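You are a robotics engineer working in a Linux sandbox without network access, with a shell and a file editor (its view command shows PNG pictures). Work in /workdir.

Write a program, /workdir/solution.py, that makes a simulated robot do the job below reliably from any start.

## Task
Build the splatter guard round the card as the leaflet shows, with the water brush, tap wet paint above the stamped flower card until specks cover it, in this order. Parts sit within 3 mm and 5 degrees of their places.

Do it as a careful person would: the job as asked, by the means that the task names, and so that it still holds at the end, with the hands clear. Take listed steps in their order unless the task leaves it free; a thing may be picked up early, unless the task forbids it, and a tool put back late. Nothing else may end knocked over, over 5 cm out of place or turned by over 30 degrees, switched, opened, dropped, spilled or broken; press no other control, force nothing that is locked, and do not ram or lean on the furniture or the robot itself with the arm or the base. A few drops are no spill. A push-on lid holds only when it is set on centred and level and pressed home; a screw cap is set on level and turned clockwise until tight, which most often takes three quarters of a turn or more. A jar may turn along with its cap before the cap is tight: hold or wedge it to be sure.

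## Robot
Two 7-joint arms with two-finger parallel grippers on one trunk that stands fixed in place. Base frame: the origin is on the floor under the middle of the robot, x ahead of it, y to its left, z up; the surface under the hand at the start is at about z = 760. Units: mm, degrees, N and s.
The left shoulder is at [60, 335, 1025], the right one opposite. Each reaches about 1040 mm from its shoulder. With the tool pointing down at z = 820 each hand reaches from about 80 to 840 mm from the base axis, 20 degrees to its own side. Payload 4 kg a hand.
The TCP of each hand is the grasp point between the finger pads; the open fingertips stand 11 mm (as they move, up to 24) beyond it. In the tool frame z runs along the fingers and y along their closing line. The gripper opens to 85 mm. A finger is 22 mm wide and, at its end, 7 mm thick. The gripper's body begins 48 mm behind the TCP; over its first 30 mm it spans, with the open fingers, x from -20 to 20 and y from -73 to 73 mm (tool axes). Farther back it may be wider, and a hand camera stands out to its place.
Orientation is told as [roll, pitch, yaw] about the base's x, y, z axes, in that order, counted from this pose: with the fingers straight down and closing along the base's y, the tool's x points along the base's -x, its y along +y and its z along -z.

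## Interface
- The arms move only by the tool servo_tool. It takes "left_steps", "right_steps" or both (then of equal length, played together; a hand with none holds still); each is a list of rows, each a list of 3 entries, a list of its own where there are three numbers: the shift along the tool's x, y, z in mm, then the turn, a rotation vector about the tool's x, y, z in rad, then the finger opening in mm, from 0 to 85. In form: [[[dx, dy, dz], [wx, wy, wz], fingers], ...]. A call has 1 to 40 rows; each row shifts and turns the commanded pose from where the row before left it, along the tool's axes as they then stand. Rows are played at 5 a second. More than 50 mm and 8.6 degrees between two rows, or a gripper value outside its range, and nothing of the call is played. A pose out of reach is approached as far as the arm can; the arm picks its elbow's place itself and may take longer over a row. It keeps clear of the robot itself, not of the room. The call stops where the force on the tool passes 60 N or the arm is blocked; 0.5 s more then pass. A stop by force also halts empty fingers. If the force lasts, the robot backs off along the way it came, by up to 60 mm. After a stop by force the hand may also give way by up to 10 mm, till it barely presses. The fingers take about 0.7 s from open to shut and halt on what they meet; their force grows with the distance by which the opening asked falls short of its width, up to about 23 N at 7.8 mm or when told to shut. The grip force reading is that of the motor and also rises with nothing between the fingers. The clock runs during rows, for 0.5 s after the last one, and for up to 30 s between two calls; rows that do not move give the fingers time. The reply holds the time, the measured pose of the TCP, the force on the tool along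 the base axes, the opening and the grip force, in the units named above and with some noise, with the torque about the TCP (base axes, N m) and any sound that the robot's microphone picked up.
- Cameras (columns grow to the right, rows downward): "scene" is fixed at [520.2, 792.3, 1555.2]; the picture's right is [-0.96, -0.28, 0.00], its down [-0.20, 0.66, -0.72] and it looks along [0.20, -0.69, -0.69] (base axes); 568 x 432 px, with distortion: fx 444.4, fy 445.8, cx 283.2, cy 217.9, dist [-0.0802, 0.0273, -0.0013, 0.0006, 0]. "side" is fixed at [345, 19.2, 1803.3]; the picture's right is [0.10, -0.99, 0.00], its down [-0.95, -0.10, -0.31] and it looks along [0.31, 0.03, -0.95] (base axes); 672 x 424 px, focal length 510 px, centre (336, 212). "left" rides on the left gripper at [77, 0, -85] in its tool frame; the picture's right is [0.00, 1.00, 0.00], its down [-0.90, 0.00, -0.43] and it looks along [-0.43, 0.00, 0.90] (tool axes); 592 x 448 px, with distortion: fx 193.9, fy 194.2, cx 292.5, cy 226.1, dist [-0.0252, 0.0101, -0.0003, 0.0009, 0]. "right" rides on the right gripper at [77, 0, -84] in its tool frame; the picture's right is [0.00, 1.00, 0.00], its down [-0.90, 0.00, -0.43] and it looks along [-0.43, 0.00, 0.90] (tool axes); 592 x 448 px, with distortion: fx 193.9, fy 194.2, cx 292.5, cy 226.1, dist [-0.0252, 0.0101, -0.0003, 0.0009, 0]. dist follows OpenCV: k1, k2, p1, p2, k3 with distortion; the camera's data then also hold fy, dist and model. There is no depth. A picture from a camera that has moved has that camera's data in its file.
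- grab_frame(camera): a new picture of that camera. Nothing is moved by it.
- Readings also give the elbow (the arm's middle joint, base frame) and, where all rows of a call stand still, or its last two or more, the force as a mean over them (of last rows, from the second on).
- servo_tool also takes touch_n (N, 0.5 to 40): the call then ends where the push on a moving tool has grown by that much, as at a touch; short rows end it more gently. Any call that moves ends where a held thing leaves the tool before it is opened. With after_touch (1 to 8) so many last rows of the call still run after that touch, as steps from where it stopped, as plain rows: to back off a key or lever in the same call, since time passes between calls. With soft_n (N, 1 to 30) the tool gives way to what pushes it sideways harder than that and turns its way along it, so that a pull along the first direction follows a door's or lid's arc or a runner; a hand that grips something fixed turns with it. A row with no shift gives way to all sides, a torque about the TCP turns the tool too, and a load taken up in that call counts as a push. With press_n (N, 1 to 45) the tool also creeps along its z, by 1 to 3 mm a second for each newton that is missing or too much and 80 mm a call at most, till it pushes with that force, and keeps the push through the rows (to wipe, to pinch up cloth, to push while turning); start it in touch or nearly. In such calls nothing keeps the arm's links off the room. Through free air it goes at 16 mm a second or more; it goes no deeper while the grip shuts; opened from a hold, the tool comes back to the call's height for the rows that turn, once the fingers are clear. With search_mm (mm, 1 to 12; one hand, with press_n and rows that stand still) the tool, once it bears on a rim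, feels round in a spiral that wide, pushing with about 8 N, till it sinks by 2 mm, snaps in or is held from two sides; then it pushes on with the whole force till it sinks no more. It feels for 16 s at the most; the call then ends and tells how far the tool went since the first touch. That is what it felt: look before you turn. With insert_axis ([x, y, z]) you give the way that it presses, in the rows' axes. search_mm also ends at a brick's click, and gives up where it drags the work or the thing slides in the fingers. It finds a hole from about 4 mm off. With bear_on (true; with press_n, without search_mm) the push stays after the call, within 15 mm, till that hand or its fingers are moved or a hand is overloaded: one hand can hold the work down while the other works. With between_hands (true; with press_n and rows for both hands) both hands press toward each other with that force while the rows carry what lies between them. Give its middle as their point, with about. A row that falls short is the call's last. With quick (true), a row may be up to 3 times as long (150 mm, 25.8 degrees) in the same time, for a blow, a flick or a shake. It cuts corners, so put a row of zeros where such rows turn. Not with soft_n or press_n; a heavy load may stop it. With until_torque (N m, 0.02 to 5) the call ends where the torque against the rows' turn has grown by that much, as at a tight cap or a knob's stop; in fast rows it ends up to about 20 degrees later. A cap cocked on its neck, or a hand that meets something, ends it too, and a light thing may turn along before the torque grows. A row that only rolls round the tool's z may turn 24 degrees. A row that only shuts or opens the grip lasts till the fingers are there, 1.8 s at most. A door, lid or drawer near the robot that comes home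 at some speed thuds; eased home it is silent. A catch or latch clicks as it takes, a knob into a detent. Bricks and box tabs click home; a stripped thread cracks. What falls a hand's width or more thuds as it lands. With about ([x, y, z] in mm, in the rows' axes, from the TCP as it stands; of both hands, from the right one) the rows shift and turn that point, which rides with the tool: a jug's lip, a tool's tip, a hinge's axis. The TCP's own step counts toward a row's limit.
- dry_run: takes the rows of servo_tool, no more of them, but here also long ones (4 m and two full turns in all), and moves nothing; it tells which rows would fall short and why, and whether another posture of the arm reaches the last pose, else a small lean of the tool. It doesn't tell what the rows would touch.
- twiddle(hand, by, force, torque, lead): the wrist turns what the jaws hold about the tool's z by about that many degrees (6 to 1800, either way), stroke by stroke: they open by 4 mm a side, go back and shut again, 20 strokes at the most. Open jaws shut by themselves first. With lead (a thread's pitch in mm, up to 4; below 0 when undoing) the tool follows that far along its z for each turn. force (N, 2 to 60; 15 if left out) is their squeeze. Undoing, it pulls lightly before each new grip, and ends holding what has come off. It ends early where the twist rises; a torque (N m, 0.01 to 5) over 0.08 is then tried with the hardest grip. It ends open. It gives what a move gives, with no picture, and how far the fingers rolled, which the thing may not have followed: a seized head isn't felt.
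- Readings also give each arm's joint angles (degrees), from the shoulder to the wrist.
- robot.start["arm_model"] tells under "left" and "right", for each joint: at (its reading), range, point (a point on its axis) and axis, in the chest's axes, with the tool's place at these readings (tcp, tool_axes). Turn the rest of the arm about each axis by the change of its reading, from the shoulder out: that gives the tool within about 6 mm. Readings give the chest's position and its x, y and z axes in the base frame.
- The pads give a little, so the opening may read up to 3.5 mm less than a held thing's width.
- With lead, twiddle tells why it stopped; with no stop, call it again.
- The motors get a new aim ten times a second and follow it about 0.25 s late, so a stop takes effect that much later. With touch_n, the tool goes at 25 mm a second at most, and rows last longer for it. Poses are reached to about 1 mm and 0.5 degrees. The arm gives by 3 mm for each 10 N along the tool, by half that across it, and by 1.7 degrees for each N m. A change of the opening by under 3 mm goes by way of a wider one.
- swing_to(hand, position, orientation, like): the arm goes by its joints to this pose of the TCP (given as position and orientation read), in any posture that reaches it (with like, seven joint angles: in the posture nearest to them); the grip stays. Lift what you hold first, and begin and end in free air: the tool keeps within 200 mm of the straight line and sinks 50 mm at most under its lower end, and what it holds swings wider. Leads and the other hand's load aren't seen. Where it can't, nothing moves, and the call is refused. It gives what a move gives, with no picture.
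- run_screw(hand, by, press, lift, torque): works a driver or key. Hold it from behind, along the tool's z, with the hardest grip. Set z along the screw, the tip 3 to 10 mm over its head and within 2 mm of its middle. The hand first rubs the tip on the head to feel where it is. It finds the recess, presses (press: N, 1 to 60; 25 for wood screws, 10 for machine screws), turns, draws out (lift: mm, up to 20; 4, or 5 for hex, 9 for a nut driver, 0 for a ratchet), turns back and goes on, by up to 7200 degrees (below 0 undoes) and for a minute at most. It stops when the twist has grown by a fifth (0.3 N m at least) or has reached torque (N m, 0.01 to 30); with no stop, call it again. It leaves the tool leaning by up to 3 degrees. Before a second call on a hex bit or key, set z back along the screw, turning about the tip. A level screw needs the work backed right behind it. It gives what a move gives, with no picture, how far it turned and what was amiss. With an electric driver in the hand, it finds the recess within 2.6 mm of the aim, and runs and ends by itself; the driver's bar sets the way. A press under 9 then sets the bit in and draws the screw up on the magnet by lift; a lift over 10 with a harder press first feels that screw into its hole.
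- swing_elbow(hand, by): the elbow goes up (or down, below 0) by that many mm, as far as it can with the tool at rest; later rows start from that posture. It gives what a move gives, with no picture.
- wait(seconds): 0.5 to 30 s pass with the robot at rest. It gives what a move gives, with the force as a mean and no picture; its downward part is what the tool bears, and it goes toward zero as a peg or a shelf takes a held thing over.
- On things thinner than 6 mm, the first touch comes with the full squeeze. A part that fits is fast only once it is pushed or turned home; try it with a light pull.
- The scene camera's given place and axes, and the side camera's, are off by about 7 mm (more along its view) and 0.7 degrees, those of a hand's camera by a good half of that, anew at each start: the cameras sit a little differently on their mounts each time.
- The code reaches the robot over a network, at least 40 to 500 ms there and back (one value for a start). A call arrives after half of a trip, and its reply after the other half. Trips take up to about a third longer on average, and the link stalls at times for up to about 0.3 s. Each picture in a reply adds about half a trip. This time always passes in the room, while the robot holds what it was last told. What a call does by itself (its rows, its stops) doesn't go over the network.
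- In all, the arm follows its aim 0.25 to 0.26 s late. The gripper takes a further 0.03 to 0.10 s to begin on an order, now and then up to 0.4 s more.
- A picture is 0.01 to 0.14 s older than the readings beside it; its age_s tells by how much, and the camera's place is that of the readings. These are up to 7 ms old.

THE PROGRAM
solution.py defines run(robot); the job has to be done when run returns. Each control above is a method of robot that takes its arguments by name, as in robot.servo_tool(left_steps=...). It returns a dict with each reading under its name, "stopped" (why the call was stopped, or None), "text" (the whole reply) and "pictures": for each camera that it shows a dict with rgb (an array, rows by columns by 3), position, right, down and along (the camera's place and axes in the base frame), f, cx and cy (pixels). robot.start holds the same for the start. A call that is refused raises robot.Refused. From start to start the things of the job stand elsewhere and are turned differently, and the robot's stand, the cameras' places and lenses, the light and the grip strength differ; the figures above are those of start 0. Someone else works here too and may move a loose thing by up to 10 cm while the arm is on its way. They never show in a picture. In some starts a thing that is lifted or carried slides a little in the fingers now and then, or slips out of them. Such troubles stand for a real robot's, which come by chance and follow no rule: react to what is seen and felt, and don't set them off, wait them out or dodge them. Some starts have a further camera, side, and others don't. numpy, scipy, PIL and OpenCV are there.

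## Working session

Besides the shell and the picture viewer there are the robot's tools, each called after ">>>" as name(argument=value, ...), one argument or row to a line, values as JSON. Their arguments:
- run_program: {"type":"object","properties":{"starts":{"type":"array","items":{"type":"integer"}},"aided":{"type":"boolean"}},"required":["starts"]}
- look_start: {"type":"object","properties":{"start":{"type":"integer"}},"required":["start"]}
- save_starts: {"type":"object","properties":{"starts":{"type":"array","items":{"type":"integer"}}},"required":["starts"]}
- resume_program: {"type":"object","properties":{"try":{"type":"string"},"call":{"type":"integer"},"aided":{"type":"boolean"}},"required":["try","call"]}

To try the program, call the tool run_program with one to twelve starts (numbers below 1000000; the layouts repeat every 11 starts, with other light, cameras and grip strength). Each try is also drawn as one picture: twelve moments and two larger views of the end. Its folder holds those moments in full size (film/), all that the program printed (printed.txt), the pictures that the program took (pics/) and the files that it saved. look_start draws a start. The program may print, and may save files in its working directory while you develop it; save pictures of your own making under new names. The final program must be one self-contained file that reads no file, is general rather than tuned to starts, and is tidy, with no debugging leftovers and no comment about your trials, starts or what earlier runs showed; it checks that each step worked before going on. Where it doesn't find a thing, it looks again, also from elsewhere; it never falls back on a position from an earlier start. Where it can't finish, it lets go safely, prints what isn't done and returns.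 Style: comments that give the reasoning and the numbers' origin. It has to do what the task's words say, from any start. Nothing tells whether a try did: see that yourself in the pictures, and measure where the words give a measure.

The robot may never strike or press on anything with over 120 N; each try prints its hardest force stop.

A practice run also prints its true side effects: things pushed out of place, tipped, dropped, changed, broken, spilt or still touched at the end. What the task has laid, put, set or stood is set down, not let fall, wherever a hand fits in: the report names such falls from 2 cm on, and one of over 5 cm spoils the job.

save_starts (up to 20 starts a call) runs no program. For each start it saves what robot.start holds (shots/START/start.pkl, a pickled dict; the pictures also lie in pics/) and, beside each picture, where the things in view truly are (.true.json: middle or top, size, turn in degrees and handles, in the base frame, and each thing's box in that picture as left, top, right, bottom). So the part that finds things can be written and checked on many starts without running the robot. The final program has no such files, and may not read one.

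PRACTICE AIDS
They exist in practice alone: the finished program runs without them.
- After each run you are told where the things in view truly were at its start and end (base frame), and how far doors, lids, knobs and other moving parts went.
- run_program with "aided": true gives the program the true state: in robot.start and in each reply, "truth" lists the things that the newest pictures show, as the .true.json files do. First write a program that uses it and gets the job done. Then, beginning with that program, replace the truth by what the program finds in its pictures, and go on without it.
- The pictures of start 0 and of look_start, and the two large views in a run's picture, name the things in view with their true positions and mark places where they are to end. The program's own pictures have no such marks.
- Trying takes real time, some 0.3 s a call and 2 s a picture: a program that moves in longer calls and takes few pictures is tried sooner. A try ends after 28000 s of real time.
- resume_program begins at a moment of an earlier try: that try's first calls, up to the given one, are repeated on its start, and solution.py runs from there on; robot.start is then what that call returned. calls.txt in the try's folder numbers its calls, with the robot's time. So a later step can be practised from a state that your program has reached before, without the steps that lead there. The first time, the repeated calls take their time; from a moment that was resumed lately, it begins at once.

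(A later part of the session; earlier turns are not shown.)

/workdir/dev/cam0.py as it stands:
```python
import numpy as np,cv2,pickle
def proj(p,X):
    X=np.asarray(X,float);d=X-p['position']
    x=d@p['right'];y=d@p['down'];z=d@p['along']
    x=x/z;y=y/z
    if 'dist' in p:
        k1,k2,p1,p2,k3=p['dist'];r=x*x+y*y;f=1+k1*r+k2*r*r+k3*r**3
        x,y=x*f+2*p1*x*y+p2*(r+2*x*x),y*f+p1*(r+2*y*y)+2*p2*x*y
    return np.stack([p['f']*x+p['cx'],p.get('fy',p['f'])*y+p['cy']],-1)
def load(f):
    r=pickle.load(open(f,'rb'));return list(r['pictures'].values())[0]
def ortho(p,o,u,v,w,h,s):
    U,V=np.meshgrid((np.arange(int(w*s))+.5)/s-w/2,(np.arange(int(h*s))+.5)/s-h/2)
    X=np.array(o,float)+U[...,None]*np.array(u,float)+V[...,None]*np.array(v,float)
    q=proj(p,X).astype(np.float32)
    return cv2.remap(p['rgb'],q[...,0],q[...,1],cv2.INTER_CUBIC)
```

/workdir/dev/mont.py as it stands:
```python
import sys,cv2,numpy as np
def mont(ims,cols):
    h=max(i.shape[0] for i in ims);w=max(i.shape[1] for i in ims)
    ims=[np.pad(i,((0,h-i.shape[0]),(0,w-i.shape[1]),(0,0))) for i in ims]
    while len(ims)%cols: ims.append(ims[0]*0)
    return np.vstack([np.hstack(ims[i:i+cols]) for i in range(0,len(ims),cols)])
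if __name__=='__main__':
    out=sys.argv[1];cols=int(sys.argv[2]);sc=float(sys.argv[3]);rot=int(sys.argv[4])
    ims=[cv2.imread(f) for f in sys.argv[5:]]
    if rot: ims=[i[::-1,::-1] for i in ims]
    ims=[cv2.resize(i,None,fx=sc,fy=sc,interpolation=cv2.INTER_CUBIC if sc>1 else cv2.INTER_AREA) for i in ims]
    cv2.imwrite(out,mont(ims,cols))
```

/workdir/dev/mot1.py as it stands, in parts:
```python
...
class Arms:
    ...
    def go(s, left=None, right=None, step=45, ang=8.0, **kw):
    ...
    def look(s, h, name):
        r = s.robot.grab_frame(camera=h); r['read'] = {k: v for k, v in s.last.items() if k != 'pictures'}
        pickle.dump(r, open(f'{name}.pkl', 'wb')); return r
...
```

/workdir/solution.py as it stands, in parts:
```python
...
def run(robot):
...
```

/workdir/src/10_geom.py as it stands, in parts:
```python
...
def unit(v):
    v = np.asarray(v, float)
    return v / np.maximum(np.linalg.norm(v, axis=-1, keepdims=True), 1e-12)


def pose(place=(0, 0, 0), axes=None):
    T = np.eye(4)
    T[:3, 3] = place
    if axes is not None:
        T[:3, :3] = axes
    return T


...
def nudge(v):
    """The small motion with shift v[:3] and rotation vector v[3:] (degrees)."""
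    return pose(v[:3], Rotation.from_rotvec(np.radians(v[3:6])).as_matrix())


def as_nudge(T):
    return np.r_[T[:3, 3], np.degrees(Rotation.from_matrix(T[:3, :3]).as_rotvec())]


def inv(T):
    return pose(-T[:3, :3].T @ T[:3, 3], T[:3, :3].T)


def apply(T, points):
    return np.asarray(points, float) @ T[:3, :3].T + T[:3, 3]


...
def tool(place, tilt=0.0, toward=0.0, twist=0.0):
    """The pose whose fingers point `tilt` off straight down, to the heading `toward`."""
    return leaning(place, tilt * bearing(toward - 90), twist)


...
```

>>> run_program(
  starts=[8],
  aided=true,
)

```text
start 8: the program ran to its end; ended at 46 s after 40 calls; force stops 0; side effects: none; picture: runs/006_start8/film.png
truly, at the start (base frame, mm): grooved post middle [520.0, -170.0, 795.0], turned 9.0 degrees; long guard panel middle [590.0, 1.0, 805.0], turned -2.0 degrees; grooved post middle [669.0, -153.0, 810.0], turned 10.0 degrees; long guard panel middle [589.0, -37.0, 805.0], turned -2.0 degrees; short guard panel middle [583.0, -75.0, 798.0], turned -2.0 degrees; wooden guard brace middle [536.0, -299.0, 765.0], turned -6.0 degrees; wooden tapping rod middle [579.0, -199.0, 786.0], turned -92.0 degrees; water brush middle [610.0, 116.0, 770.0], turned 90.0 degrees; stamped flower card middle [643.0, 278.0, 763.0], its own corners [[535.0, 322.0, 763.0], [536.0, 233.0, 763.0], [752.0, 235.0, 763.0], [751.0, 323.0, 763.0]], 100% lying open; water brush head middle [540.0, 116.0, 770.0], turned 90.0 degrees; cutting mat middle [701.0, 350.0, 761.0], turned -90.0 degrees; green guard rail middle [776.0, 279.0, 770.0], turned -90.0 degrees; small project board middle [582.0, -99.0, 773.0], turned -92.0 degrees; porcelain palette middle [620.0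, 535.0, 771.0], turned -55.0 degrees; splatter guard leaflet middle [884.0, 360.0, 902.0], turned -90.0 degrees
truly, at the end (base frame, mm): grooved post middle [520.0, -170.0, 795.0], turned 9.0 degrees; long guard panel middle [590.0, 1.0, 805.0], turned -2.0 degrees; grooved post middle [669.0, -153.0, 810.0], turned 10.0 degrees; long guard panel middle [589.0, -37.0, 805.0], turned -2.0 degrees; short guard panel middle [583.0, -75.0, 798.0], turned -2.0 degrees; wooden guard brace middle [536.0, -299.0, 765.0], turned -6.0 degrees; wooden tapping rod middle [579.0, -199.0, 786.0], turned -92.0 degrees; water brush middle [610.0, 116.0, 770.0], turned 90.0 degrees; stamped flower card middle [644.0, 278.0, 763.0], its own corners [[535.0, 322.0, 763.0], [536.0, 233.0, 763.0], [752.0, 235.0, 763.0], [751.0, 323.0, 763.0]], 100% lying open; splatter guard leaflet middle [884.0, 360.0, 902.0], turned -90.0 degrees; cutting mat middle [701.0, 350.0, 761.0], turned -90.0 degrees; green guard rail middle [775.0, 273.0, 770.0], turned -89.0 degrees; porcelain palette middle [620.0, 535.0, 771.0], turned -55.0 degrees; paper offcut middle [856.0, 605.0, 763.0], its own corners [[810.0, 642.0, 763.0], [802.0, 582.0, 763.0], [901.0, 569.0, 763.0], [909.0, 628.0, 763.0]], 100% lying open; pencil middle [976.0, 520.0, 764.0], turned -87.0 degrees; heat tool switch middle [995.0, 252.0, 815.0], slid to 0.0 (shut 0.0, open 8.0)
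truly, parts that move: water brush tuft turns from 0 (shut) to 65 (open) degrees: 0 at the start, 0 to 0 on the way, 0 at the end; heat tool switch slides from 0 (shut) to 8 (open) mm: 0 at the start, 0 to 0 on the way, 0 at the end
.1, 0.8] 85.0 0.1 {}
go right 9.6 14 [527.8, -119.7, 959.8] [0.5 0.1] None [ 29  20  -4 106  26  35 -51] [0.6, 0.2, -0.6] 85.3 0.0 {}
go left 12.9 6 [512.8, 259.6, 892.6] [9.1 2.8] None [ 35  25  24 145  -6 -34 -11] [-0.4, -0.7, 0.3] 85.0 0.0 {'left hand out of reach, approached as far as the arm can': 'row 4 (row 4: joint 4 at its end (1 is at the shoulder); short by 10.0 mm and 3.0 degrees)'}
go right 12.9 6 [466.5, -119.7, 892.7] [0.8 0.3] None [  67   29   20  139  124   35 -173] [0.0, -0.4, -0.8] 85.3 0.2 {'left hand out of reach, approached as far as the arm can': 'row 4 (row 4: joint 4 at its end (1 is at the shoulder); short by 10.0 mm and 3.0 degrees)'}
go left 17.2 12 [622.0, 297.4, 931.0] [0.9 0.3] None [ 17  41  26  72 -17  71 -51] [-0.5, -0.2, -0.1] 85.0 0.0 {}
go right 17.2 12 [581.8, -157.0, 937.9] [0.5 0.4] None [ 12  38 -11  73   7  69 -84] [-0.3, 0.0, 0.4] 85.3 0.1 {}
go left 23.0 24 [450.2, 100.3, 901.4] [1.4 0.3] None [ 20  29 -15  98   9  54  52] [0.6, -0.6, 0.9] 85.0 0.1 {}
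go right 23.0 24 [450.5, -46.1, 1008.7] [0.7 0.2] None [-47  90 -90 116  13  22  78] [0.3, -0.1, -0.3] 85.3 0.0 {}
go left 24.2 3 [450.1, 100.3, 901.3] [1.3 0.3] None [ 20  29 -15  98   9  54  52] [0.3, -0.4, 0.0] 85.0 0.1 {}
go left 26.2 3 [450.4, 100.1, 901.2] [1.3 0.3] None [ 20  29 -15  98   9  54  52] [0.4, -0.1, 0.2] 59.3 0.1 {}
go left 28.1 3 [450.4, 100.1, 901.1] [1.2 0.3] None [ 20  29 -15  98   9  54  52] [0.3, 0.1, -0.5] 28.3 0.0 {}
go left 29.9 3 [450.4, 100.1, 901.1] [1.2 0.3] None [ 20  29 -15  98   9  54  52] [0.3, 1.1, -0.2] 13.2 0.1 {}
go left 31.7 3 [450.4, 100.1, 901.1] [1.2 0.3] None [ 20  29 -15  98   9  54  52] [0.5, 0.1, 0.0] 0.0 32.1 {}
go left 35.5 14 [450.8, 99.9, 901.0] [1.3 0.6] None [ 36  28   9  98  -6  54 -25] [0.4, -0.8, -1.2] 0.0 31.7 {}
go left 37.3 5 [451.1, 101.2, 800.5] [1.7 0.3] None [ 35  38   7 104  -8  38 -23] [1.1, 0.6, 0.8] 0.0 32.4 {}
go left 41.5 17 [769.6, 400.6, 788.2] [3.6 0.5] None [-14  53  -9  92  -3  -5  14] [-0.7, -0.6, 3.5] 0.0 33.5 {}
go right 41.5 17 [450.0, -250.0, 1000.8] [0.8 0.4] None [-20  20 -43  97  14  69 -26] [0.4, 0.2, 1.5] 85.3 0.1 {}
go left 44.5 11 [769.3, 384.7, 788.3] [7.6 0.7] None [-10  53  -7  93  -4  -6  12] [-0.3, 7.0, 3.8] 0.0 33.8 {}
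[{'name': 'green guard rail', 'centre': [776.0, 275.0, 770.0], 'size': [194.0, 28.0, 14.0], 'yaw': -90.0, 'tilt': 0, 'foot_top_z': [763.0, 777.0]}]
go left 46.5 2 [761.0, 393.1, 857.3] [7.5 0.4] None [-12  45  -8  93  -4   4  12] [0.5, 0.6, -0.5] 0.0 32.1 {}
```

```bash
cd /workdir/dev; cat ../src/10_geom.py mot1.py > lib1.py; python3 -c "
from cam0 import *
from lib1 import *
from mont import mont
ims=[]
for n in 'g85 g59 g28 g0 gside gside2'.split():
    r=pickle.load(open(f'../runs/006_start8/{n}.pkl','rb'));p=r['pictures']['right']
    c=np.array(r['read']['left_position'])
    zc=70 if n!='gside2' else 170
    im=ortho(p,c+[0,0,zc],[1,0,0],[0,0,-1],240,220,2)[...,::-1].copy()
    im=(255*(im/255.)**.55).astype(np.uint8)
    for v in range(-120,121,20):
        cv2.line(im,(240+2*v,0),(240+2*v,440),(0,160,0),1);cv2.putText(im,str(v),(240+2*v,435),0,.35,(0,0,255))
    for v in range(-40,300,20):
        y=220+2*(zc-v);cv2.line(im,(0,y),(480,y),(0,160,0),1);cv2.putText(im,str(v),(0,y),0,.35,(0,0,255))
    ims.append(im)
cv2.imwrite('../view/a.png',mont(ims,3))
"
```

```text
(no output)
```

View /workdir/view/a.png

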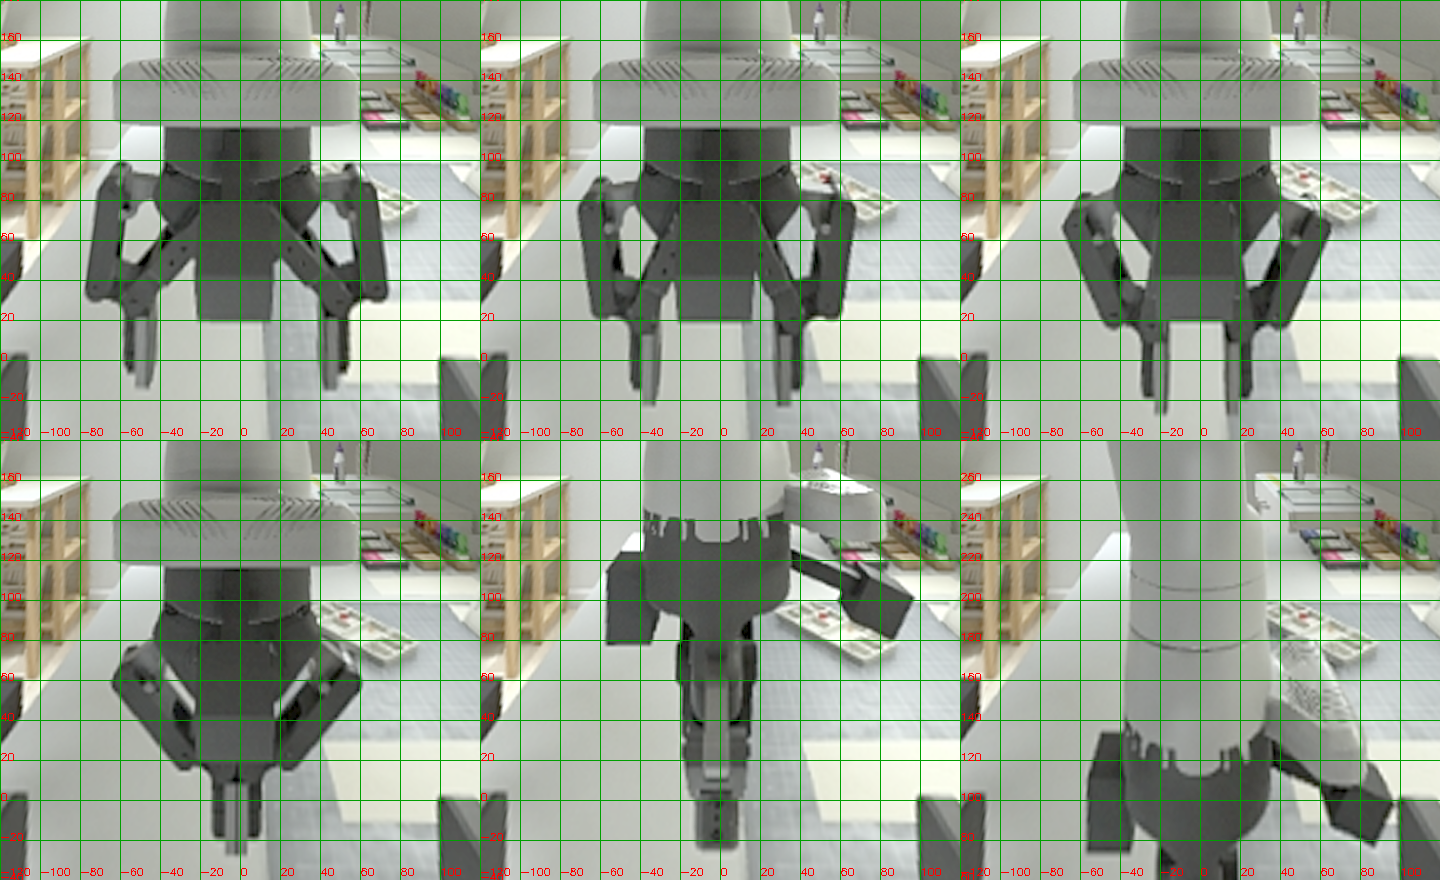

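```bash
cd /workdir; cat > src/20_camera.py <<'E'

# ---------------------------------------------------------------- the hand's shape

TABLE = 760.0        # height of the table, as the task gives it
SHOULDER = {"left": np.array([60.0, 332.0, 1025.0]), "right": np.array([60.0, -332.0, 1025.0])}
WRIST = 310.0        # from the TCP back to the wrist's middle (arm model)
CAMERA = pose((76.8, 0, -85), np.array([[0, 1, 0], [-0.902, 0, -0.4317], [-0.4317, 0, 0.902]]).T)


def fingertip(opening):
    """How far the fingertips stand beyond the TCP: they swing on an arc from 11 to 24."""
    return float(np.interp(opening, [0, 28, 45, 59, 72, 85], [24.3, 23.5, 21.8, 19.3, 15.8, 11.0]))


def hand_boxes(opening):
    """Boxes (low corner, high corner) in the tool frame that enclose the hand.

    Pads and body follow the task's figures, the rest the hand's outline in
    the other hand's camera. The first two boxes are the pads.
    """
    g, t = opening / 2, fingertip(opening)
    knuckle = 63 + 0.3 * g
    side = [((-11, g, t - 38), (11, g + 7, t)),
            ((-11, g + 7, t - 40), (11, g + 12.5, t - 7)),
            ((-17, g, t - 60), (17, g + 33, t - 38)),
            ((-20, g * 0.4, t - 72), (20, min(g + 53, knuckle), t - 52))]
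    boxes = []
    for (x0, y0, z0), (x1, y1, z1) in side:
        boxes += [((x0, y0, z0), (x1, y1, z1)), ((x0, -y1, z0), (x1, -y0, z1))]
    boxes += [((-20, -knuckle, -100), (20, knuckle, -48)),
              ((-38, -38, -240), (38, 38, -80)),
              ((-47, -47, -355), (47, 47, -240)),
              ((-56, -16, -125), (-35, 16, -78)),
              ((35, -48, -180), (86, 48, -128)),
              ((60, -16, -120), (100, 16, -79))]
    return np.array(boxes, float)


def ray_hits(origin, points, boxes, short=0.0):
    """Which lines of sight from origin to the points pass through a box before they end."""
    d = points - origin
    length = np.linalg.norm(d, axis=-1)
    d = np.where(np.abs(d) < 1e-9, 1e-9, d)
    hit = np.zeros(len(points), bool)
    for low, high in boxes:
        a, b = (low - origin) / d, (high - origin) / d
        enter, leave = np.minimum(a, b).max(1), np.maximum(a, b).min(1)
        hit |= (enter < leave) & (leave > 0) & (enter * length < length - short)
    return hit


# ---------------------------------------------------------------- pictures

class Eye:
    """What has been learnt about one hand's camera in this run."""

    def __init__(self):
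        self.mount = np.eye(4)      # from its stated place to its true one
        self.hand_masks = {}


class Picture:
    def __init__(self, data, eye, opening):
        self.eye, self.opening = eye, opening
        self.rgb = np.ascontiguousarray(data["rgb"], np.float32)
        axes = np.column_stack([data["right"], data["down"], data["along"]])
        self.stated = pose(data["position"], Rotation.from_matrix(axes).as_matrix())
        self.focal = np.array([data["f"], data.get("fy", data["f"])])
        self.centre = np.array([data["cx"], data["cy"]])
        self.dist = np.asarray(data.get("dist", np.zeros(5)), float)

    @property
    def camera(self):
        return self.stated @ self.eye.mount

    @property
    def place(self):
        return self.camera[:3, 3]

    def distort(self, x, y):
        k1, k2, p1, p2, k3 = self.dist
        r = np.minimum(x * x + y * y, 6.0)
        k = 1 + r * (k1 + r * (k2 + r * k3))
        return np.stack([x * k + 2 * p1 * x * y + p2 * (r + 2 * x * x),
                         y * k + 2 * p2 * x * y + p1 * (r + 2 * y * y)], -1)

    def project(self, points, camera=None):
        p = apply(inv(self.camera if camera is None else camera), points)
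        depth = np.maximum(p[..., 2], 1.0)
        x, y = np.clip(p[..., 0] / depth, -4, 4), np.clip(p[..., 1] / depth, -4, 4)
        return self.distort(x, y) * self.focal + self.centre

    def rays(self, pixels, camera=None):
        want = (np.asarray(pixels, float) - self.centre) / self.focal
        xy = want.copy()
        for _ in range(5):
            xy += want - self.distort(xy[..., 0], xy[..., 1])
        axes = (self.camera if camera is None else camera)[:3, :3]
        return unit(np.concatenate([xy, np.ones_like(xy[..., :1])], -1)) @ axes.T

    def hand_mask(self):
        """The pixels that the camera's own hand may cover."""
        key = round(self.opening / 2)
        if key not in self.eye.hand_masks:
            rows, cols = self.rgb.shape[:2]
            grid = np.stack(np.meshgrid(np.arange(0.5, cols, 2), np.arange(0.5, rows, 2)), -1)
            camera = CAMERA @ self.eye.mount
            far = camera[:3, 3] + 400 * self.rays(grid.reshape(-1, 2), camera)
            boxes = hand_boxes(self.opening)[:10] + np.array([[-1.5], [1.5]])
            mask = ray_hits(camera[:3, 3], far, boxes).reshape(grid.shape[:2]).astype(np.uint8)
            self.eye.hand_masks[key] = cv2.resize(mask, (cols, rows), interpolation=cv2.INTER_NEAREST) > 0
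        return self.eye.hand_masks[key]

    def shows(self, pixels):
        """Which pixels lie in the picture and clear of the hand."""
        rows, cols = self.rgb.shape[:2]
        u, v = np.rint(pixels[..., 0]).astype(int), np.rint(pixels[..., 1]).astype(int)
        inside = (u > 1) & (v > 1) & (u < cols - 2) & (v < rows - 2)
        return inside & ~self.hand_mask()[np.clip(v, 0, rows - 1), np.clip(u, 0, cols - 1)]


def sample(image, pixels, how=cv2.INTER_LINEAR):
    """The image's values at any array of pixel places."""
    flat = np.asarray(pixels, np.float32).reshape(-1, 2)
    padded = np.zeros((len(flat) // 1024 + 1, 1024, 2), np.float32)     # remap takes maps under 32767 a side
    padded.reshape(-1, 2)[:len(flat)] = flat
    out = cv2.remap(image, padded, None, how, borderMode=cv2.BORDER_REPLICATE)
    return out.reshape(-1, *image.shape[2:])[:len(flat)].reshape(*np.shape(pixels)[:-1], *image.shape[2:])


def plane_grid(xs, ys, z):
    return np.stack(np.meshgrid(xs, ys, [z], indexing="ij"), -1)[:, :, 0]


def meet(origins, rays, weights):
    """The points nearest to bundles of rays; the arrays run over views, then points."""
    across = (np.eye(3) - rays[..., :, None] * rays[..., None, :]) * weights[..., None, None]
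    pull = (across @ origins[:, None, :, None]).sum(0)
    return np.linalg.solve(across.sum(0) + 1e-9 * np.eye(3), pull)[..., 0]


# ---------------------------------------------------------------- camera calibration
# A hand camera sits some 4 mm off its stated place, and the joints of the
# guard have under 1 mm of play. The mount is found by asking that marks on the
# table, seen from several sides, stay in one place.

def track_marks(pictures, marks, reach, unique):
    """Match a level patch round each mark from the first picture into the others."""
    half = 12 if unique else 8
    patch = plane_grid(np.arange(-half, half + 1), np.arange(-half, half + 1), 0)
    span = np.arange(-half - reach, half + reach + 1)
    window = plane_grid(span, span, 0)
    pixels = np.zeros((len(pictures), len(marks), 2))
    seen = np.zeros(pixels.shape[:2], bool)
    pixels[0], seen[0] = pictures[0].project(marks), True
    templates = sample(pictures[0].rgb.mean(2), pictures[0].project(marks[:, None, None] + patch), cv2.INTER_CUBIC)
    for k, picture in enumerate(pictures[1:], 1):
        at = picture.project(marks[:, None, None] + window)
        windows = sample(picture.rgb.mean(2), at, cv2.INTER_CUBIC)
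        clear = picture.shows(at[:, reach:-reach:4, reach:-reach:4]).all((1, 2))
        offsets = np.zeros_like(marks)
        for i in np.flatnonzero(clear):
            c = cv2.matchTemplate(windows[i], templates[i], cv2.TM_CCOEFF_NORMED)
            a, b = np.unravel_index(c.argmax(), c.shape)
            if c[a, b] < 0.8 or not (0 < a < 2 * reach and 0 < b < 2 * reach):
                continue
            if unique:      # the mat's grid repeats, so a wide search needs a peak that stands alone
                rest = c.copy()
                rest[max(a - 4, 0):a + 5, max(b - 4, 0):b + 5] = -1
                if 1 - rest.max() < 1.5 * (1 - c[a, b]) + 0.03:
                    continue
            n = c[a - 1:a + 2, b - 1:b + 2].astype(float)
            mixed = (n[0, 0] + n[2, 2] - n[0, 2] - n[2, 0]) / 4
            bend = -np.array([[n[0, 1] - 2 * n[1, 1] + n[2, 1], mixed], [mixed, n[1, 0] - 2 * n[1, 1] + n[1, 2]]])
            if np.linalg.eigvalsh(bend)[0] > 0.012:
                step = np.linalg.solve(bend, [(n[2, 1] - n[0, 1]) / 2, (n[1, 2] - n[1, 0]) / 2])
                offsets[i, :2], seen[k, i] = np.array([a, b]) - reach + step, True
        pixels[k] = picture.project(marks + offsets)
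    keep = seen.sum(0) >= 3
    return pixels[:, keep], seen[:, keep]


def calibrate(pictures, middle):
    """Set the camera's mount; returns the number of marks that agree and their misfit in pixels."""
    eye = pictures[0].eye
    span = np.arange(-220, 221)
    grid = plane_grid(middle[0] + span, middle[1] + span, TABLE + 3)
    at = pictures[0].project(grid)
    views = sum(p.shows(p.project(grid[::4, ::4])).astype(np.uint8) for p in pictures)
    usable = pictures[0].shows(at) & (cv2.resize(views, grid.shape[1::-1]) >= 3)
    usable = cv2.erode(usable.astype(np.uint8), np.ones((21, 21), np.uint8))
    plan = cv2.GaussianBlur(np.sqrt(sample(pictures[0].rgb.mean(2), at)), (0, 0), 1.2)
    corners = cv2.goodFeaturesToTrack(plan, 400, 0.002, 9, mask=usable, blockSize=7)
    if corners is None:
        return 0, np.inf
    corners = corners[:, 0].astype(int)
    marks = grid[corners[:, 1], corners[:, 0]]

    def misfit(v):
        cameras = [p.stated @ nudge(v) for p in pictures]
        rays = np.array([r @ c[:3, :3].T for r, c in zip(own_rays, cameras)])
        points = meet(np.array([c[:3, 3] for c in cameras]), rays, seen.astype(float))
        return (np.array([p.project(points, c) for p, c in zip(pictures, cameras)]) - pixels) * seen[..., None]

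    v = np.zeros(6)
    spread = np.array([4, 4, 5, 0.5, 0.5, 0.5])      # the stated size of the mount's error
    for reach, unique, scale in ((24, True, 1.0), (4, False, 0.3), (2, False, 0.2)):
        eye.mount = nudge(v)
        pixels, seen = track_marks(pictures, marks, reach, unique)
        if seen.shape[1] < 4:
            return 0, np.inf
        own_rays = [p.rays(q, np.eye(4)) for p, q in zip(pictures, pixels)]
        for loss in ("soft_l1", "cauchy"):
            v = optimize.least_squares(lambda v: np.r_[misfit(v)[seen].ravel(), scale * v / spread],
                                       v, loss=loss, f_scale=scale, x_scale=spread, max_nfev=25).x
    eye.mount = nudge(v)
    eye.hand_masks.clear()
    worst = np.linalg.norm(misfit(v), axis=2).max(0)
    return int((worst < 0.7).sum()), float(np.median(worst))

E
cat > dev/t_cal.py <<'E'
import pickle,time,sys
exec(open('/workdir/src/10_geom.py').read()+open('/workdir/src/20_camera.py').read())
np.set_printoptions(precision=2,suppress=True,linewidth=160)
for h,c,mid in (('left','cl',[600,260]),('right','cr',[560,-20])):
    for sel in ([2,0,1,3,4],[2,0,1,3],[2,1,3,4],[0,1,2,4],[2,0,3]):
        eye=Eye();rs=[pickle.load(open(f'/workdir/runs/006_start8/{c}{i}.pkl','rb')) for i in sel]
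        P=[Picture(r['pictures'][h],eye,85) for r in rs]
        t=time.time();print(h,sel,calibrate(P,mid),as_nudge(eye.mount),round(time.time()-t,1))
    for i in range(5):
        r=pickle.load(open(f'/workdir/runs/006_start8/{c}{i}.pkl','rb'));p=Picture(r['pictures'][h],eye,85)
        T=pose(r['read'][h+'_position'],Rotation.from_euler('xyz',r['read'][h+'_orientation'],degrees=True).as_matrix()@np.diag([-1,1,-1.]))
        print(as_nudge(inv(T)@p.stated@inv(CAMERA)))
E
python3 dev/t_cal.py
```

```text
left [2, 0, 1, 3, 4] (259, 0.2446581384787645) [-3.41 -1.58  4.56  0.13 -0.22 -0.08] 1.5
left [2, 0, 1, 3] (239, 0.21273989684192163) [-3.23 -2.09  4.27  0.03 -0.25  0.23] 1.1
left [2, 1, 3, 4] (243, 0.22760035685539726) [-3.63 -1.45  5.18  0.15 -0.18 -0.06] 1.3
left [0, 1, 2, 4] (198, 0.16159827690966166) [-3.92 -1.89  4.33  0.06 -0.11 -0.78] 1.1
left [2, 0, 3] (155, 0.18622375072162636) [-3.41 -1.72  4.56  0.11 -0.22  0.44] 0.8
[ 0.03  0.29  0.51 -0.23  0.02  0.07]
[-0.5  -0.08  0.59 -0.02 -0.03  0.04]
[ 0.03 -0.51  0.77  0.11  0.14  0.11]
[ 0.4  -0.49  0.72  0.04  0.11  0.15]
[ 0.54 -0.08  0.82  0.01  0.26  0.13]
right [2, 0, 1, 3, 4] (101, 0.14451038998962953) [ 2.58 -0.23 -4.8   0.08 -0.18 -0.09] 1.3
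right [2, 0, 1, 3] (98, 0.13865269325478982) [ 2.39 -0.45 -7.65  0.04 -0.14 -0.29] 1.1
right [2, 1, 3, 4] (57, 0.1467314679203665) [ 2.45 -0.2  -4.42  0.08 -0.16 -0.02] 0.8
right [0, 1, 2, 4] (32, 0.10048109134060351) [ 2.36 -0.22 -3.2   0.07 -0.15 -0.37] 0.8
right [2, 0, 3] (49, 0.1159660287949301) [ 2.41 -0.72 -8.1  -0.   -0.14 -0.3 ] 0.6
[ 0.54  1.09 -0.82 -0.22  0.02  0.02]
[ 1.2   0.16 -0.76  0.03  0.24 -0.01]
[ 0.7  -0.93 -0.97  0.15  0.07  0.12]
[ 0.91 -0.69 -0.18  0.02  0.05  0.12]
[-0.57 -0.42 -1.22  0.06  0.01  0.12]
```

```bash
cd /workdir; cat src/10_geom.py dev/mot1.py > solution.py; cat >> solution.py <<'E'
def run(robot):
    a=Arms(robot); S=[None,None,None]
    rng=np.random.default_rng(1)
    for i,(tw,tilt,tow,dx,dy,z) in enumerate([(170,0,0,0,0,1000),(140,30,-90,-20,30,960),(100,30,0,-40,-30,920),(70,30,90,0,-40,980),(20,35,90,0,-60,900),(0,0,0,30,0,1000),(0,45,0,-40,0,930),(0,35,-90,0,80,950),(-50,30,-30,-20,40,880),(-90,25,0,30,-20,960),(-40,10,180,0,0,900),(0,25,0,0,0,880)]):
        a.go(left=[tool([560+dx,240+dy,z],tilt,tow,-tw)]+S,right=[tool([560+dx,-140+dy,z+20],tilt,tow,tw)]+S)
        a.look('left',f'cl{i}');a.look('right',f'cr{i}')
E
```

```text
(no output)
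```

>>> run_program(
  starts=[1,10],
  aided=true,
)

```text
start 1: the program ran to its end; ended at 39 s after 36 calls; force stops 0; side effects: none; picture: runs/007_start1/film.png
truly, at the start (base frame, mm): grooved post middle [741.0, -101.0, 774.0], turned -85.0 degrees; long guard panel middle [596.0, 8.0, 805.0], turned 0.0 degrees; grooved post middle [607.0, -244.0, 801.0], turned 145.0 degrees; long guard panel middle [595.0, -30.0, 805.0], turned 0.0 degrees; short guard panel middle [591.0, -68.0, 798.0], turned 0.0 degrees; wooden guard brace middle [591.0, -158.0, 774.0], turned 0.0 degrees; wooden tapping rod middle [591.0, -193.0, 786.0], turned -90.0 degrees; water brush middle [610.0, 116.0, 770.0], turned 90.0 degrees; stamped flower card middle [643.0, 278.0, 763.0], its own corners [[535.0, 322.0, 763.0], [536.0, 233.0, 763.0], [752.0, 235.0, 763.0], [751.0, 323.0, 763.0]], 100% lying open; small project board middle [591.0, -92.0, 773.0], turned -90.0 degrees; water brush head middle [540.0, 116.0, 770.0], turned 90.0 degrees; sponge middle [745.0, -325.0, 776.0]; paper towel middle [775.0, -180.0, 760.0], its own corners [[721.0, -119.0, 760.0], [710.0, -229.0, 760.0], [829.0, -241.0, 760.0], [840.0, -132.0, 760.0]], 100% lying open; rinse jar middle [800.0, -50.0, 801.0], turned -90.0 degrees; water jug middle [890.0, -310.0, 832.0], turned -30.0 degrees
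truly, at the end (base frame, mm): grooved post middle [741.0, -101.0, 774.0], turned -85.0 degrees; long guard panel middle [596.0, 8.0, 805.0], turned 0.0 degrees; grooved post middle [607.0, -244.0, 801.0], turned 145.0 degrees; long guard panel middle [595.0, -30.0, 805.0], turned 0.0 degrees; short guard panel middle [591.0, -68.0, 798.0], turned 0.0 degrees; wooden guard brace middle [591.0, -158.0, 774.0], turned 0.0 degrees; wooden tapping rod middle [591.0, -193.0, 786.0], turned -90.0 degrees; water brush middle [610.0, 116.0, 770.0], turned 90.0 degrees; stamped flower card middle [643.0, 278.0, 763.0], its own corners [[535.0, 322.0, 763.0], [536.0, 233.0, 763.0], [752.0, 235.0, 763.0], [751.0, 323.0, 763.0]], 100% lying open; small project board middle [591.0, -92.0, 773.0], turned -90.0 degrees; water brush head middle [540.0, 116.0, 770.0], turned 90.0 degrees; water brush tuft middle [509.0, 116.0, 770.0], turned to 0.0 degrees (shut 0.0, open 65.0); cutting mat middle [701.0, 350.0, 761.0], turned -90.0 degrees; green guard rail middle [776.0, 279.0, 770.0], turned -90.0 degrees; paper towel middle [775.0, -180.0, 760.0], its own corners [[721.0, -119.0, 760.0], [710.0, -229.0, 760.0], [829.0, -241.0, 760.0], [840.0, -132.0, 760.0]], 100% lying open; rinse jar middle [800.0, -50.0, 801.0], turned -90.0 degrees
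truly, parts that move: water brush tuft turns from 0 (shut) to 65 (open) degrees: 0 at the start, 0 to 0 on the way, 0 at the end
 85.0 0.1 {}
go left 4.9 9 [539.5, 269.7, 960.1] [0.6 0.2] None [-35  37 -40  88  -8  63 145] [0.3, -0.2, -0.3] 85.1 0.1 {}
go right 4.9 9 [539.9, -109.7, 980.9] [1.  0.2] None [ 26  49 -30  56  42 103  90] [0.1, -0.1, 0.0] 85.0 0.0 {}
go left 8.5 11 [520.1, 209.8, 919.1] [0.9 0.2] None [ 39  18  22 123  16  12  66] [0.2, -0.5, -0.2] 85.1 0.0 {}
go right 8.5 11 [519.8, -170.7, 940.1] [0.7 0.1] None [ 10  18 -22 117  50  28  29] [-0.2, 0.7, 0.2] 85.0 0.0 {}
go left 11.6 10 [560.4, 200.3, 980.2] [0.5 0.2] None [44 43 30 67  8 85 49] [-0.6, -0.8, -1.1] 85.1 0.0 {}
go right 11.6 10 [560.8, -180.4, 1000.4] [1.  0.3] None [-29  40 -52  81   2  64  56] [-0.3, -0.8, 0.2] 85.0 0.1 {}
go left 14.7 10 [560.3, 179.3, 899.7] [0.8 0.2] None [53 54 43 69 -1 79  0] [-0.5, 0.0, 0.3] 85.1 0.0 {}
go right 14.7 10 [559.7, -198.9, 920.4] [1.2 0.2] None [-28  43 -39  89 -11  54  24] [-0.3, 0.0, 1.0] 85.0 0.1 {}
go left 17.6 9 [590.1, 239.5, 1000.6] [0.8 0.3] None [ 30  36  38  70 -21  81   6] [0.5, -1.2, 0.3] 85.1 0.1 {}
go right 17.6 9 [589.4, -139.6, 1018.8] [1.4 0.2] None [ 12  38 -17  60  10  84 -26] [0.0, -0.6, -0.9] 85.0 0.1 {}
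go left 21.7 9 [520.0, 240.3, 929.4] [0.7 0.3] None [ 41  16  26 138 -22 -17   5] [-0.9, -0.6, 0.1] 85.1 0.0 {}
go right 21.7 9 [518.7, -138.9, 950.1] [1.7 0.2] None [  35   18   -4  127   96   27 -126] [-0.2, -0.7, 0.9] 85.0 0.0 {}
go left 25.9 11 [561.7, 319.3, 950.0] [1.8 0.2] None [-41  44 -41  81  -8  68  11] [0.1, 0.3, 0.2] 85.1 0.1 {}
go right 25.9 11 [560.4, -58.5, 969.4] [1.7 0.2] None [ 40  59  -6  36  31 110 -40] [-0.5, 0.2, -0.5] 85.0 0.0 {}
go left 29.2 11 [540.3, 280.4, 879.9] [0.5 0.3] None [-26  27 -28 121 -22   9 -25] [0.3, 0.0, 0.4] 85.1 0.2 {}
go right 29.2 11 [538.0, -99.0, 899.7] [2.3 0.1] None [  47   33    8   99   36   43 -116] [0.2, 0.4, -0.8] 85.0 0.0 {}
go left 32.2 9 [590.5, 219.3, 959.2] [1.2 0. ] None [ 42  24  37 104 -18  33 -88] [0.2, 0.6, 0.9] 85.1 0.0 {}
go right 32.2 9 [590.7, -158.8, 980.5] [1.5 0.1] None [  28   22    6   97   11   38 -120] [0.4, -0.7, 0.3] 85.0 0.1 {}
go left 35.5 11 [561.2, 240.4, 899.5] [1.4 0.2] None [ 19  42  18  75 -13  75 -40] [0.5, -0.4, 1.1] 85.1 0.1 {}
go right 35.5 11 [559.9, -140.2, 919.9] [0.2 0.2] None [ 12  44 -14  66   6  80 -64] [1.1, 1.0, 0.5] 85.0 0.2 {}
go left 38.6 10 [560.7, 240.3, 880.3] [0.8 0.1] None [ 23  26  13 116   0  15 -12] [0.1, -0.5, -0.6] 85.1 0.1 {}
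go right 38.6 10 [559.7, -139.4, 900.8] [1. 0.] None [ 21  27  -9 107  35  28 -56] [-0.2, 0.2, -0.4] 85.0 0.1 {}

start 10: the program ran to its end; ended at 35 s after 36 calls; force stops 0; side effects: none; picture: runs/007_start10/film.png
truly, at the start (base frame, mm): grooved post middle [500.0, -216.0, 799.0], turned -10.0 degrees; long guard panel middle [591.0, -35.0, 805.0], turned 0.0 degrees; grooved post middle [657.0, -153.0, 812.0], turned -90.0 degrees; long guard panel middle [591.0, -73.0, 805.0], turned 0.0 degrees; short guard panel middle [587.0, -111.0, 798.0], turned 0.0 degrees; wooden guard brace middle [583.0, -355.0, 765.0], turned -42.0 degrees; wooden tapping rod middle [587.0, -235.0, 786.0], turned -89.0 degrees; water brush middle [610.0, 66.0, 770.0], turned 90.0 degrees; stamped flower card middle [643.0, 228.0, 763.0], its own corners [[535.0, 272.0, 763.0], [536.0, 183.0, 763.0], [752.0, 185.0, 763.0], [751.0, 273.0, 763.0]], 100% lying open; water brush head middle [540.0, 66.0, 770.0], turned 90.0 degrees; small project board middle [587.0, -135.0, 773.0], turned -90.0 degrees; sponge middle [745.0, -375.0, 776.0]; cutting mat middle [701.0, 300.0, 761.0], turned -90.0 degrees
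truly, at the end (base frame, mm): grooved post middle [500.0, -216.0, 799.0], turned -10.0 degrees; long guard panel middle [591.0, -35.0, 805.0], turned 0.0 degrees; grooved post middle [657.0, -153.0, 812.0], turned -90.0 degrees; long guard panel middle [591.0, -73.0, 805.0], turned 0.0 degrees; short guard panel middle [587.0, -111.0, 798.0], turned 0.0 degrees; wooden guard brace middle [583.0, -355.0, 765.0], turned -42.0 degrees; wooden tapping rod middle [587.0, -235.0, 786.0], turned -89.0 degrees; water brush middle [610.0, 66.0, 770.0], turned 90.0 degrees; stamped flower card middle [643.0, 228.0, 763.0], its own corners [[535.0, 272.0, 763.0], [536.0, 183.0, 763.0], [752.0, 185.0, 763.0], [751.0, 273.0, 763.0]], 100% lying open; small project board middle [587.0, -135.0, 773.0], turned -90.0 degrees; cutting mat middle [701.0, 300.0, 761.0], turned -90.0 degrees; water brush head middle [540.0, 66.0, 770.0], turned 90.0 degrees; water brush tuft middle [509.0, 66.0, 770.0], turned to 0.0 degrees (shut 0.0, open 65.0); green guard rail middle [776.0, 229.0, 770.0], turned -90.0 degrees; rinse jar middle [800.0, -100.0, 801.0], turned -90.0 degrees; paper towel middle [775.0, -230.0, 760.0], its own corners [[721.0, -169.0, 760.0], [710.0, -279.0, 760.0], [829.0, -291.0, 760.0], [840.0, -182.0, 760.0]], 100% lying open
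truly, parts that move: water brush tuft turns from 0 (shut) to 65 (open) degrees: 0 at the start, 0 to 0 on the way, 0 at the end
}
go left 4.7 9 [540.8, 270.1, 960.4] [0.9 0.2] None [-20  32 -15  88 -24  66 158] [-0.5, -0.3, 0.4] 85.1 0.1 {}
go right 4.7 9 [539.6, -110.2, 980.8] [0.9 0.2] None [ 22  52 -41  56  49 106  86] [0.1, -0.1, 0.2] 85.4 0.0 {}
go left 7.8 11 [519.9, 209.8, 920.6] [0.6 0.2] None [ 48  18  33 123  -5  13  86] [-0.2, -0.2, 0.3] 85.1 0.1 {}
go right 7.8 11 [519.7, -170.8, 940.3] [0.9 0.2] None [ -4  22 -40 117  60  34  21] [-0.4, 0.5, 0.6] 85.4 0.1 {}
go left 10.6 10 [559.7, 200.2, 980.5] [0.6 0.1] None [52 46 48 68 -3 84 58] [0.0, 0.0, 0.1] 85.1 0.0 {}
go right 10.6 10 [560.5, -180.4, 1000.3] [0.7 0.1] None [-34  45 -64  81  13  65  47] [0.5, 0.0, -0.5] 85.4 0.0 {}
go left 13.4 10 [559.9, 180.0, 899.9] [0.1 0.1] None [ 59  60  60  70 -15  80  10] [0.6, 0.7, -0.6] 85.1 0.1 {}
go right 13.4 10 [559.7, -201.1, 920.1] [1.1 0.3] None [-34  47 -51  89   0  53  16] [0.2, -0.4, 0.2] 85.4 0.1 {}
go left 15.9 9 [589.9, 240.0, 1000.5] [0.5 0.2] None [ 38  40  56  71 -33  85  15] [-0.5, 0.0, 0.2] 85.1 0.1 {}
go right 15.9 9 [589.3, -140.1, 1020.7] [1.  0.2] None [  7  39 -27  59  16  85 -30] [-0.2, -0.2, 0.3] 85.4 0.0 {}
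go left 19.8 9 [520.3, 239.8, 929.9] [0.4 0.4] None [ 24  16   5 137 -38 -20  21] [-0.2, 0.4, -0.3] 85.1 0.1 {}
go right 19.8 9 [520.3, -139.9, 950.9] [1.  0.2] None [  23   19  -18  127   97   32 -125] [-0.5, -0.3, 0.2] 85.4 0.1 {}
go left 23.2 11 [560.8, 320.1, 949.9] [0.8 0.3] None [-29  39 -18  82 -24  71  24] [0.0, -0.5, -0.5] 85.1 0.0 {}
go right 23.2 11 [560.0, -59.6, 970.5] [0.6 0.3] None [ 36  60 -20  35  42 112 -44] [0.0, -0.1, -0.5] 85.4 0.0 {}
go left 26.2 11 [539.9, 280.1, 880.0] [0.1 0.1] None [-18  25 -17 122 -46  12  -2] [0.2, -0.2, -0.4] 85.1 0.0 {}
go right 26.2 11 [540.1, -100.0, 900.2] [0.2 0.3] None [  39   33   -4   99   44   47 -122] [0.1, 0.4, 0.2] 85.4 0.0 {}
go left 28.9 9 [589.7, 219.8, 959.8] [0.4 0.2] None [ 53  28  54 104 -33  37 -74] [0.3, 0.1, 0.0] 85.1 0.0 {}
go right 28.9 9 [589.7, -160.0, 981.1] [1.1 0.3] None [  19   22   -6   97   20   39 -127] [0.4, 0.0, 0.2] 85.4 0.0 {}
go left 31.9 11 [560.2, 240.6, 900.5] [0.8 0.3] None [ 27  44  34  75 -23  78 -32] [-0.1, 0.7, -1.0] 85.1 0.1 {}
go right 31.9 11 [560.1, -139.9, 920.3] [0.3 0.3] None [  8  46 -23  66  12  80 -69] [-0.9, -0.3, -0.3] 85.4 0.1 {}
go left 34.7 10 [560.5, 240.4, 880.2] [0.7 0.2] None [ 30  26  23 116 -20  16   6] [-0.4, 0.0, 0.8] 85.1 0.1 {}
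go right 34.7 10 [559.5, -138.9, 900.4] [1.3 0.1] None [ 14  28 -18 107  43  30 -63] [-0.2, 0.7, -0.1] 85.4 0.1 {}
```

```bash
cd /workdir; cat > dev/t_cal2.py <<'E'
import pickle,time,sys
exec(open('/workdir/src/10_geom.py').read()+open('/workdir/src/20_camera.py').read())
np.set_printoptions(precision=2,suppress=True,linewidth=160)
for run in ('007_start1','007_start10'):
  for h,c,mid in (('left','cl',[600,240]),('right','cr',[600,0])):
    eye=Eye();rs=[pickle.load(open(f'/workdir/runs/{run}/{c}{i}.pkl','rb')) for i in [9,0,1,2,3,4,5,6,7,8,10,11]]
    P=[Picture(r['pictures'][h],eye,85) for r in rs]
    Tr=[pose(r['read'][h+'_position'],Rotation.from_euler('xyz',r['read'][h+'_orientation'],degrees=True).as_matrix()@np.diag([-1,1,-1.]))@CAMERA for r in rs]
    D=np.array([as_nudge(inv(p.stated)@T) for p,T in zip(P,Tr)]);print('mean diff',D.mean(0),'sd',D.std(0));D-=D.mean(0)
    keep={}
    old=track_marks
    def track_marks(*a):
        keep['r']=old(*a);return keep['r']
    print(run,h,calibrate(P,mid),as_nudge(eye.mount));track_marks=old
    pixels,seen=keep['r'];f0=P[0].focal.copy();c0=P[0].centre.copy();d0=P[0].dist.copy()
    def mis(v):
        for p in P:p.focal=f0*(1+v[7]/100);p.centre=c0+v[8:10];p.dist=d0+np.r_[v[10]/100,0,0,0,0]
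        cams=[p.stated@nudge(d*v[6])@nudge(v[:6]) for p,d in zip(P,D)]
        rays=np.array([p.rays(q,c) for p,q,c in zip(P,pixels,cams)])
        pts=meet(np.array([c[:3,3] for c in cams]),rays,seen*1.);keep['p']=pts
        return (np.array([p.project(pts,c) for p,c in zip(P,cams)])-pixels)[seen].ravel()
    for free in ([],[6],[7],[7,8,9],[6,7,8,9,10]):
        idx=list(range(6))+free;v0=np.r_[as_nudge(eye.mount),np.zeros(5)]
        def f(x):
            v=v0.copy();v[idx]=x;return mis(v)
        r=optimize.least_squares(f,v0[idx],loss='cauchy',f_scale=.2,max_nfev=40);v=v0.copy();v[idx]=r.x
        print('  ',free,v,round(r.cost,2),'med',np.round(np.median(abs(r.fun)),3),'z',np.median(keep['p'][:,2]).round(2))
E
python3 dev/t_cal2.py
```

```text
mean diff [-0.05  0.27 -0.51 -0.06  0.02  0.02] sd [0.18 0.16 0.15 0.06 0.08 0.06]
007_start1 left (301, 0.3122342275695099) [ 3.98 -0.86  3.06 -0.05 -0.17  0.09]
   [] [ 3.98 -0.86  3.06 -0.05 -0.17  0.09  0.    0.    0.    0.    0.  ] 32.8 med 0.085 z 763.03
   [6] [ 3.9  -0.78  3.02 -0.03 -0.15  0.11  0.36  0.    0.    0.    0.  ] 30.51 med 0.081 z 762.98
   [7] [ 3.99 -0.85  2.74 -0.05 -0.17  0.09  0.    0.16  0.    0.    0.  ] 32.24 med 0.084 z 763.01
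   [7, 8, 9] [ 3.79 -0.95  3.22  0.04 -0.24  0.09  0.    0.02 -0.4  -0.42  0.  ] 29.29 med 0.078 z 763.06
   [6, 7, 8, 9, 10] [ 3.7  -0.89  3.03  0.09 -0.23  0.11  0.39  0.03 -0.45 -0.51  0.09] 26.24 med 0.072 z 763.03
mean diff [ 0.02  0.11  0.87 -0.05  0.03  0.01] sd [0.71 0.79 0.29 0.1  0.05 0.04]
007_start1 right (60, 0.303321202453209) [ 2.28 -3.01 -1.78  0.12  0.12 -0.03]
   [] [ 2.28 -3.01 -1.78  0.12  0.12 -0.03  0.    0.    0.    0.    0.  ] 5.62 med 0.09 z 763.96
   [6] [ 2.47 -3.21 -0.64  0.12  0.11 -0.04  0.51  0.    0.    0.    0.  ] 4.61 med 0.073 z 763.46
   [7] [ 2.14 -3.1  -2.29  0.1   0.15 -0.02  0.    0.26  0.    0.    0.  ] 5.3 med 0.087 z 763.98
   [7, 8, 9] [ 1.14 -3.15 -0.95  0.14  0.1  -0.    0.   -0.01 -0.71 -0.13  0.  ] 4.51 med 0.076 z 764.07
   [6, 7, 8, 9, 10] [ 1.67 -3.22 -0.74  0.13  0.1  -0.02  0.26  0.   -0.46 -0.11  0.02] 4.38 med 0.073 z 763.79
mean diff [-0.01  0.28 -0.49 -0.09  0.02 -0.03] sd [0.14 0.11 0.14 0.04 0.03 0.03]
007_start10 left (279, 0.32076942620303805) [-0.18  0.37 13.6  -0.46  0.1   0.04]
   [] [-0.18  0.37 13.6  -0.46  0.1   0.04  0.    0.    0.    0.    0.  ] 34.16 med 0.098 z 763.13
   [6] [-0.19  0.27 13.43 -0.47  0.11 -0.03  0.5   0.    0.    0.    0.  ] 31.1 med 0.09 z 763.06
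   [7] [-0.16  0.37 13.32 -0.46  0.1   0.04  0.    0.15  0.    0.    0.  ] 33.72 med 0.097 z 763.14
   [7, 8, 9] [-0.39  0.33 13.59 -0.43  0.02  0.04  0.    0.05 -0.45 -0.15  0.  ] 31.61 med 0.093 z 763.13
   [6, 7, 8, 9, 10] [-0.42  0.2  13.42 -0.41  0.04 -0.03  0.5   0.04 -0.41 -0.28  0.04] 28.46 med 0.083 z 763.08
mean diff [-0.11 -0.11  0.82 -0.08  0.01 -0.06] sd [0.76 0.59 0.33 0.03 0.05 0.03]
007_start10 right (113, 0.36965155765980195) [ 0.21 -0.3  -4.    0.1   0.25 -0.04]
   [] [ 0.21 -0.3  -4.    0.1   0.25 -0.04  0.    0.    0.    0.    0.  ] 10.8 med 0.099 z 763.86
   [6] [ 0.28 -0.34 -3.44  0.12  0.24 -0.04  0.29  0.    0.    0.    0.  ] 10.31 med 0.094 z 763.46
   [7] [ 0.22 -0.33 -4.16  0.1   0.25 -0.04  0.    0.09  0.    0.    0.  ] 10.74 med 0.096 z 763.89
   [7, 8, 9] [-0.44 -0.65 -3.49  0.17  0.23 -0.02  0.    0.06 -0.45 -0.44  0.  ] 9.74 med 0.091 z 764.08
   [6, 7, 8, 9, 10] [-0.27 -0.92 -1.77  0.21  0.21 -0.03  0.37 -0.18 -0.39 -0.62 -0.15] 8.76 med 0.082 z 763.56
```

```bash
cd /workdir; sed -i 's|self.centre = np.array(\[data\["cx"\], data\["cy"\]\])|self.centre = np.array([data["cx"], data["cy"]]) - 0.5      # stated from the corner of pixel 0|; s|spread = np.array(\[4, 4, 5, 0.5, 0.5, 0.5\])|spread = np.array([3, 3, 7, 0.3, 0.3, 0.3])|' src/20_camera.py
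cat > dev/t_col.py <<'E'
import pickle,time,sys
sys.path.insert(0,'/workdir/dev')
from mont import mont
exec(open('/workdir/src/10_geom.py').read()+open('/workdir/src/20_camera.py').read())
ims=[]
for run,h,n in (('007_start1','right','cr5'),('007_start10','right','cr1'),('007_start10','left','cl4')):
    r=pickle.load(open(f'/workdir/runs/{run}/{n}.pkl','rb'));p=Picture(r['pictures'][h],Eye(),85)
    c=p.project(np.array([600,-120,770.]) if h=='right' else np.array([640,330,770.])).astype(int)
    im=p.rgb[max(0,c[1]-110):c[1]+110,max(0,c[0]-130):c[0]+130]
    l=np.log(cv2.GaussianBlur(im,(0,0),.7)+6);L=np.log(p.rgb+6).reshape(-1,3);L=L[(L.max(1)<5.5)&(L.min(1)>4.3)]
    w=np.median(L-L.mean(1,keepdims=True),0);print(w);l=l-w
    a=l[...,0]-l[...,2];b=l[...,1]-(l[...,0]+l[...,2])/2
    f=lambda x,lo,hi:cv2.applyColorMap(np.clip((x-lo)/(hi-lo)*255,0,255).astype(np.uint8),cv2.COLORMAP_TURBO)
    ims+=[im[...,::-1].astype(np.uint8),f(a,-.4,1.),f(b,-.1,.2)]
cv2.imwrite('/workdir/view/a.png',cv2.resize(mont(ims,3),None,fx=1.7,fy=1.7,interpolation=cv2.INTER_CUBIC))
E
python3 dev/t_col.py
```

```text
[ 0.07802105  0.01388264 -0.09181166]
[ 0.04958916  0.01247311 -0.06491423]
[ 0.06911325  0.00076914 -0.07196808]
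```

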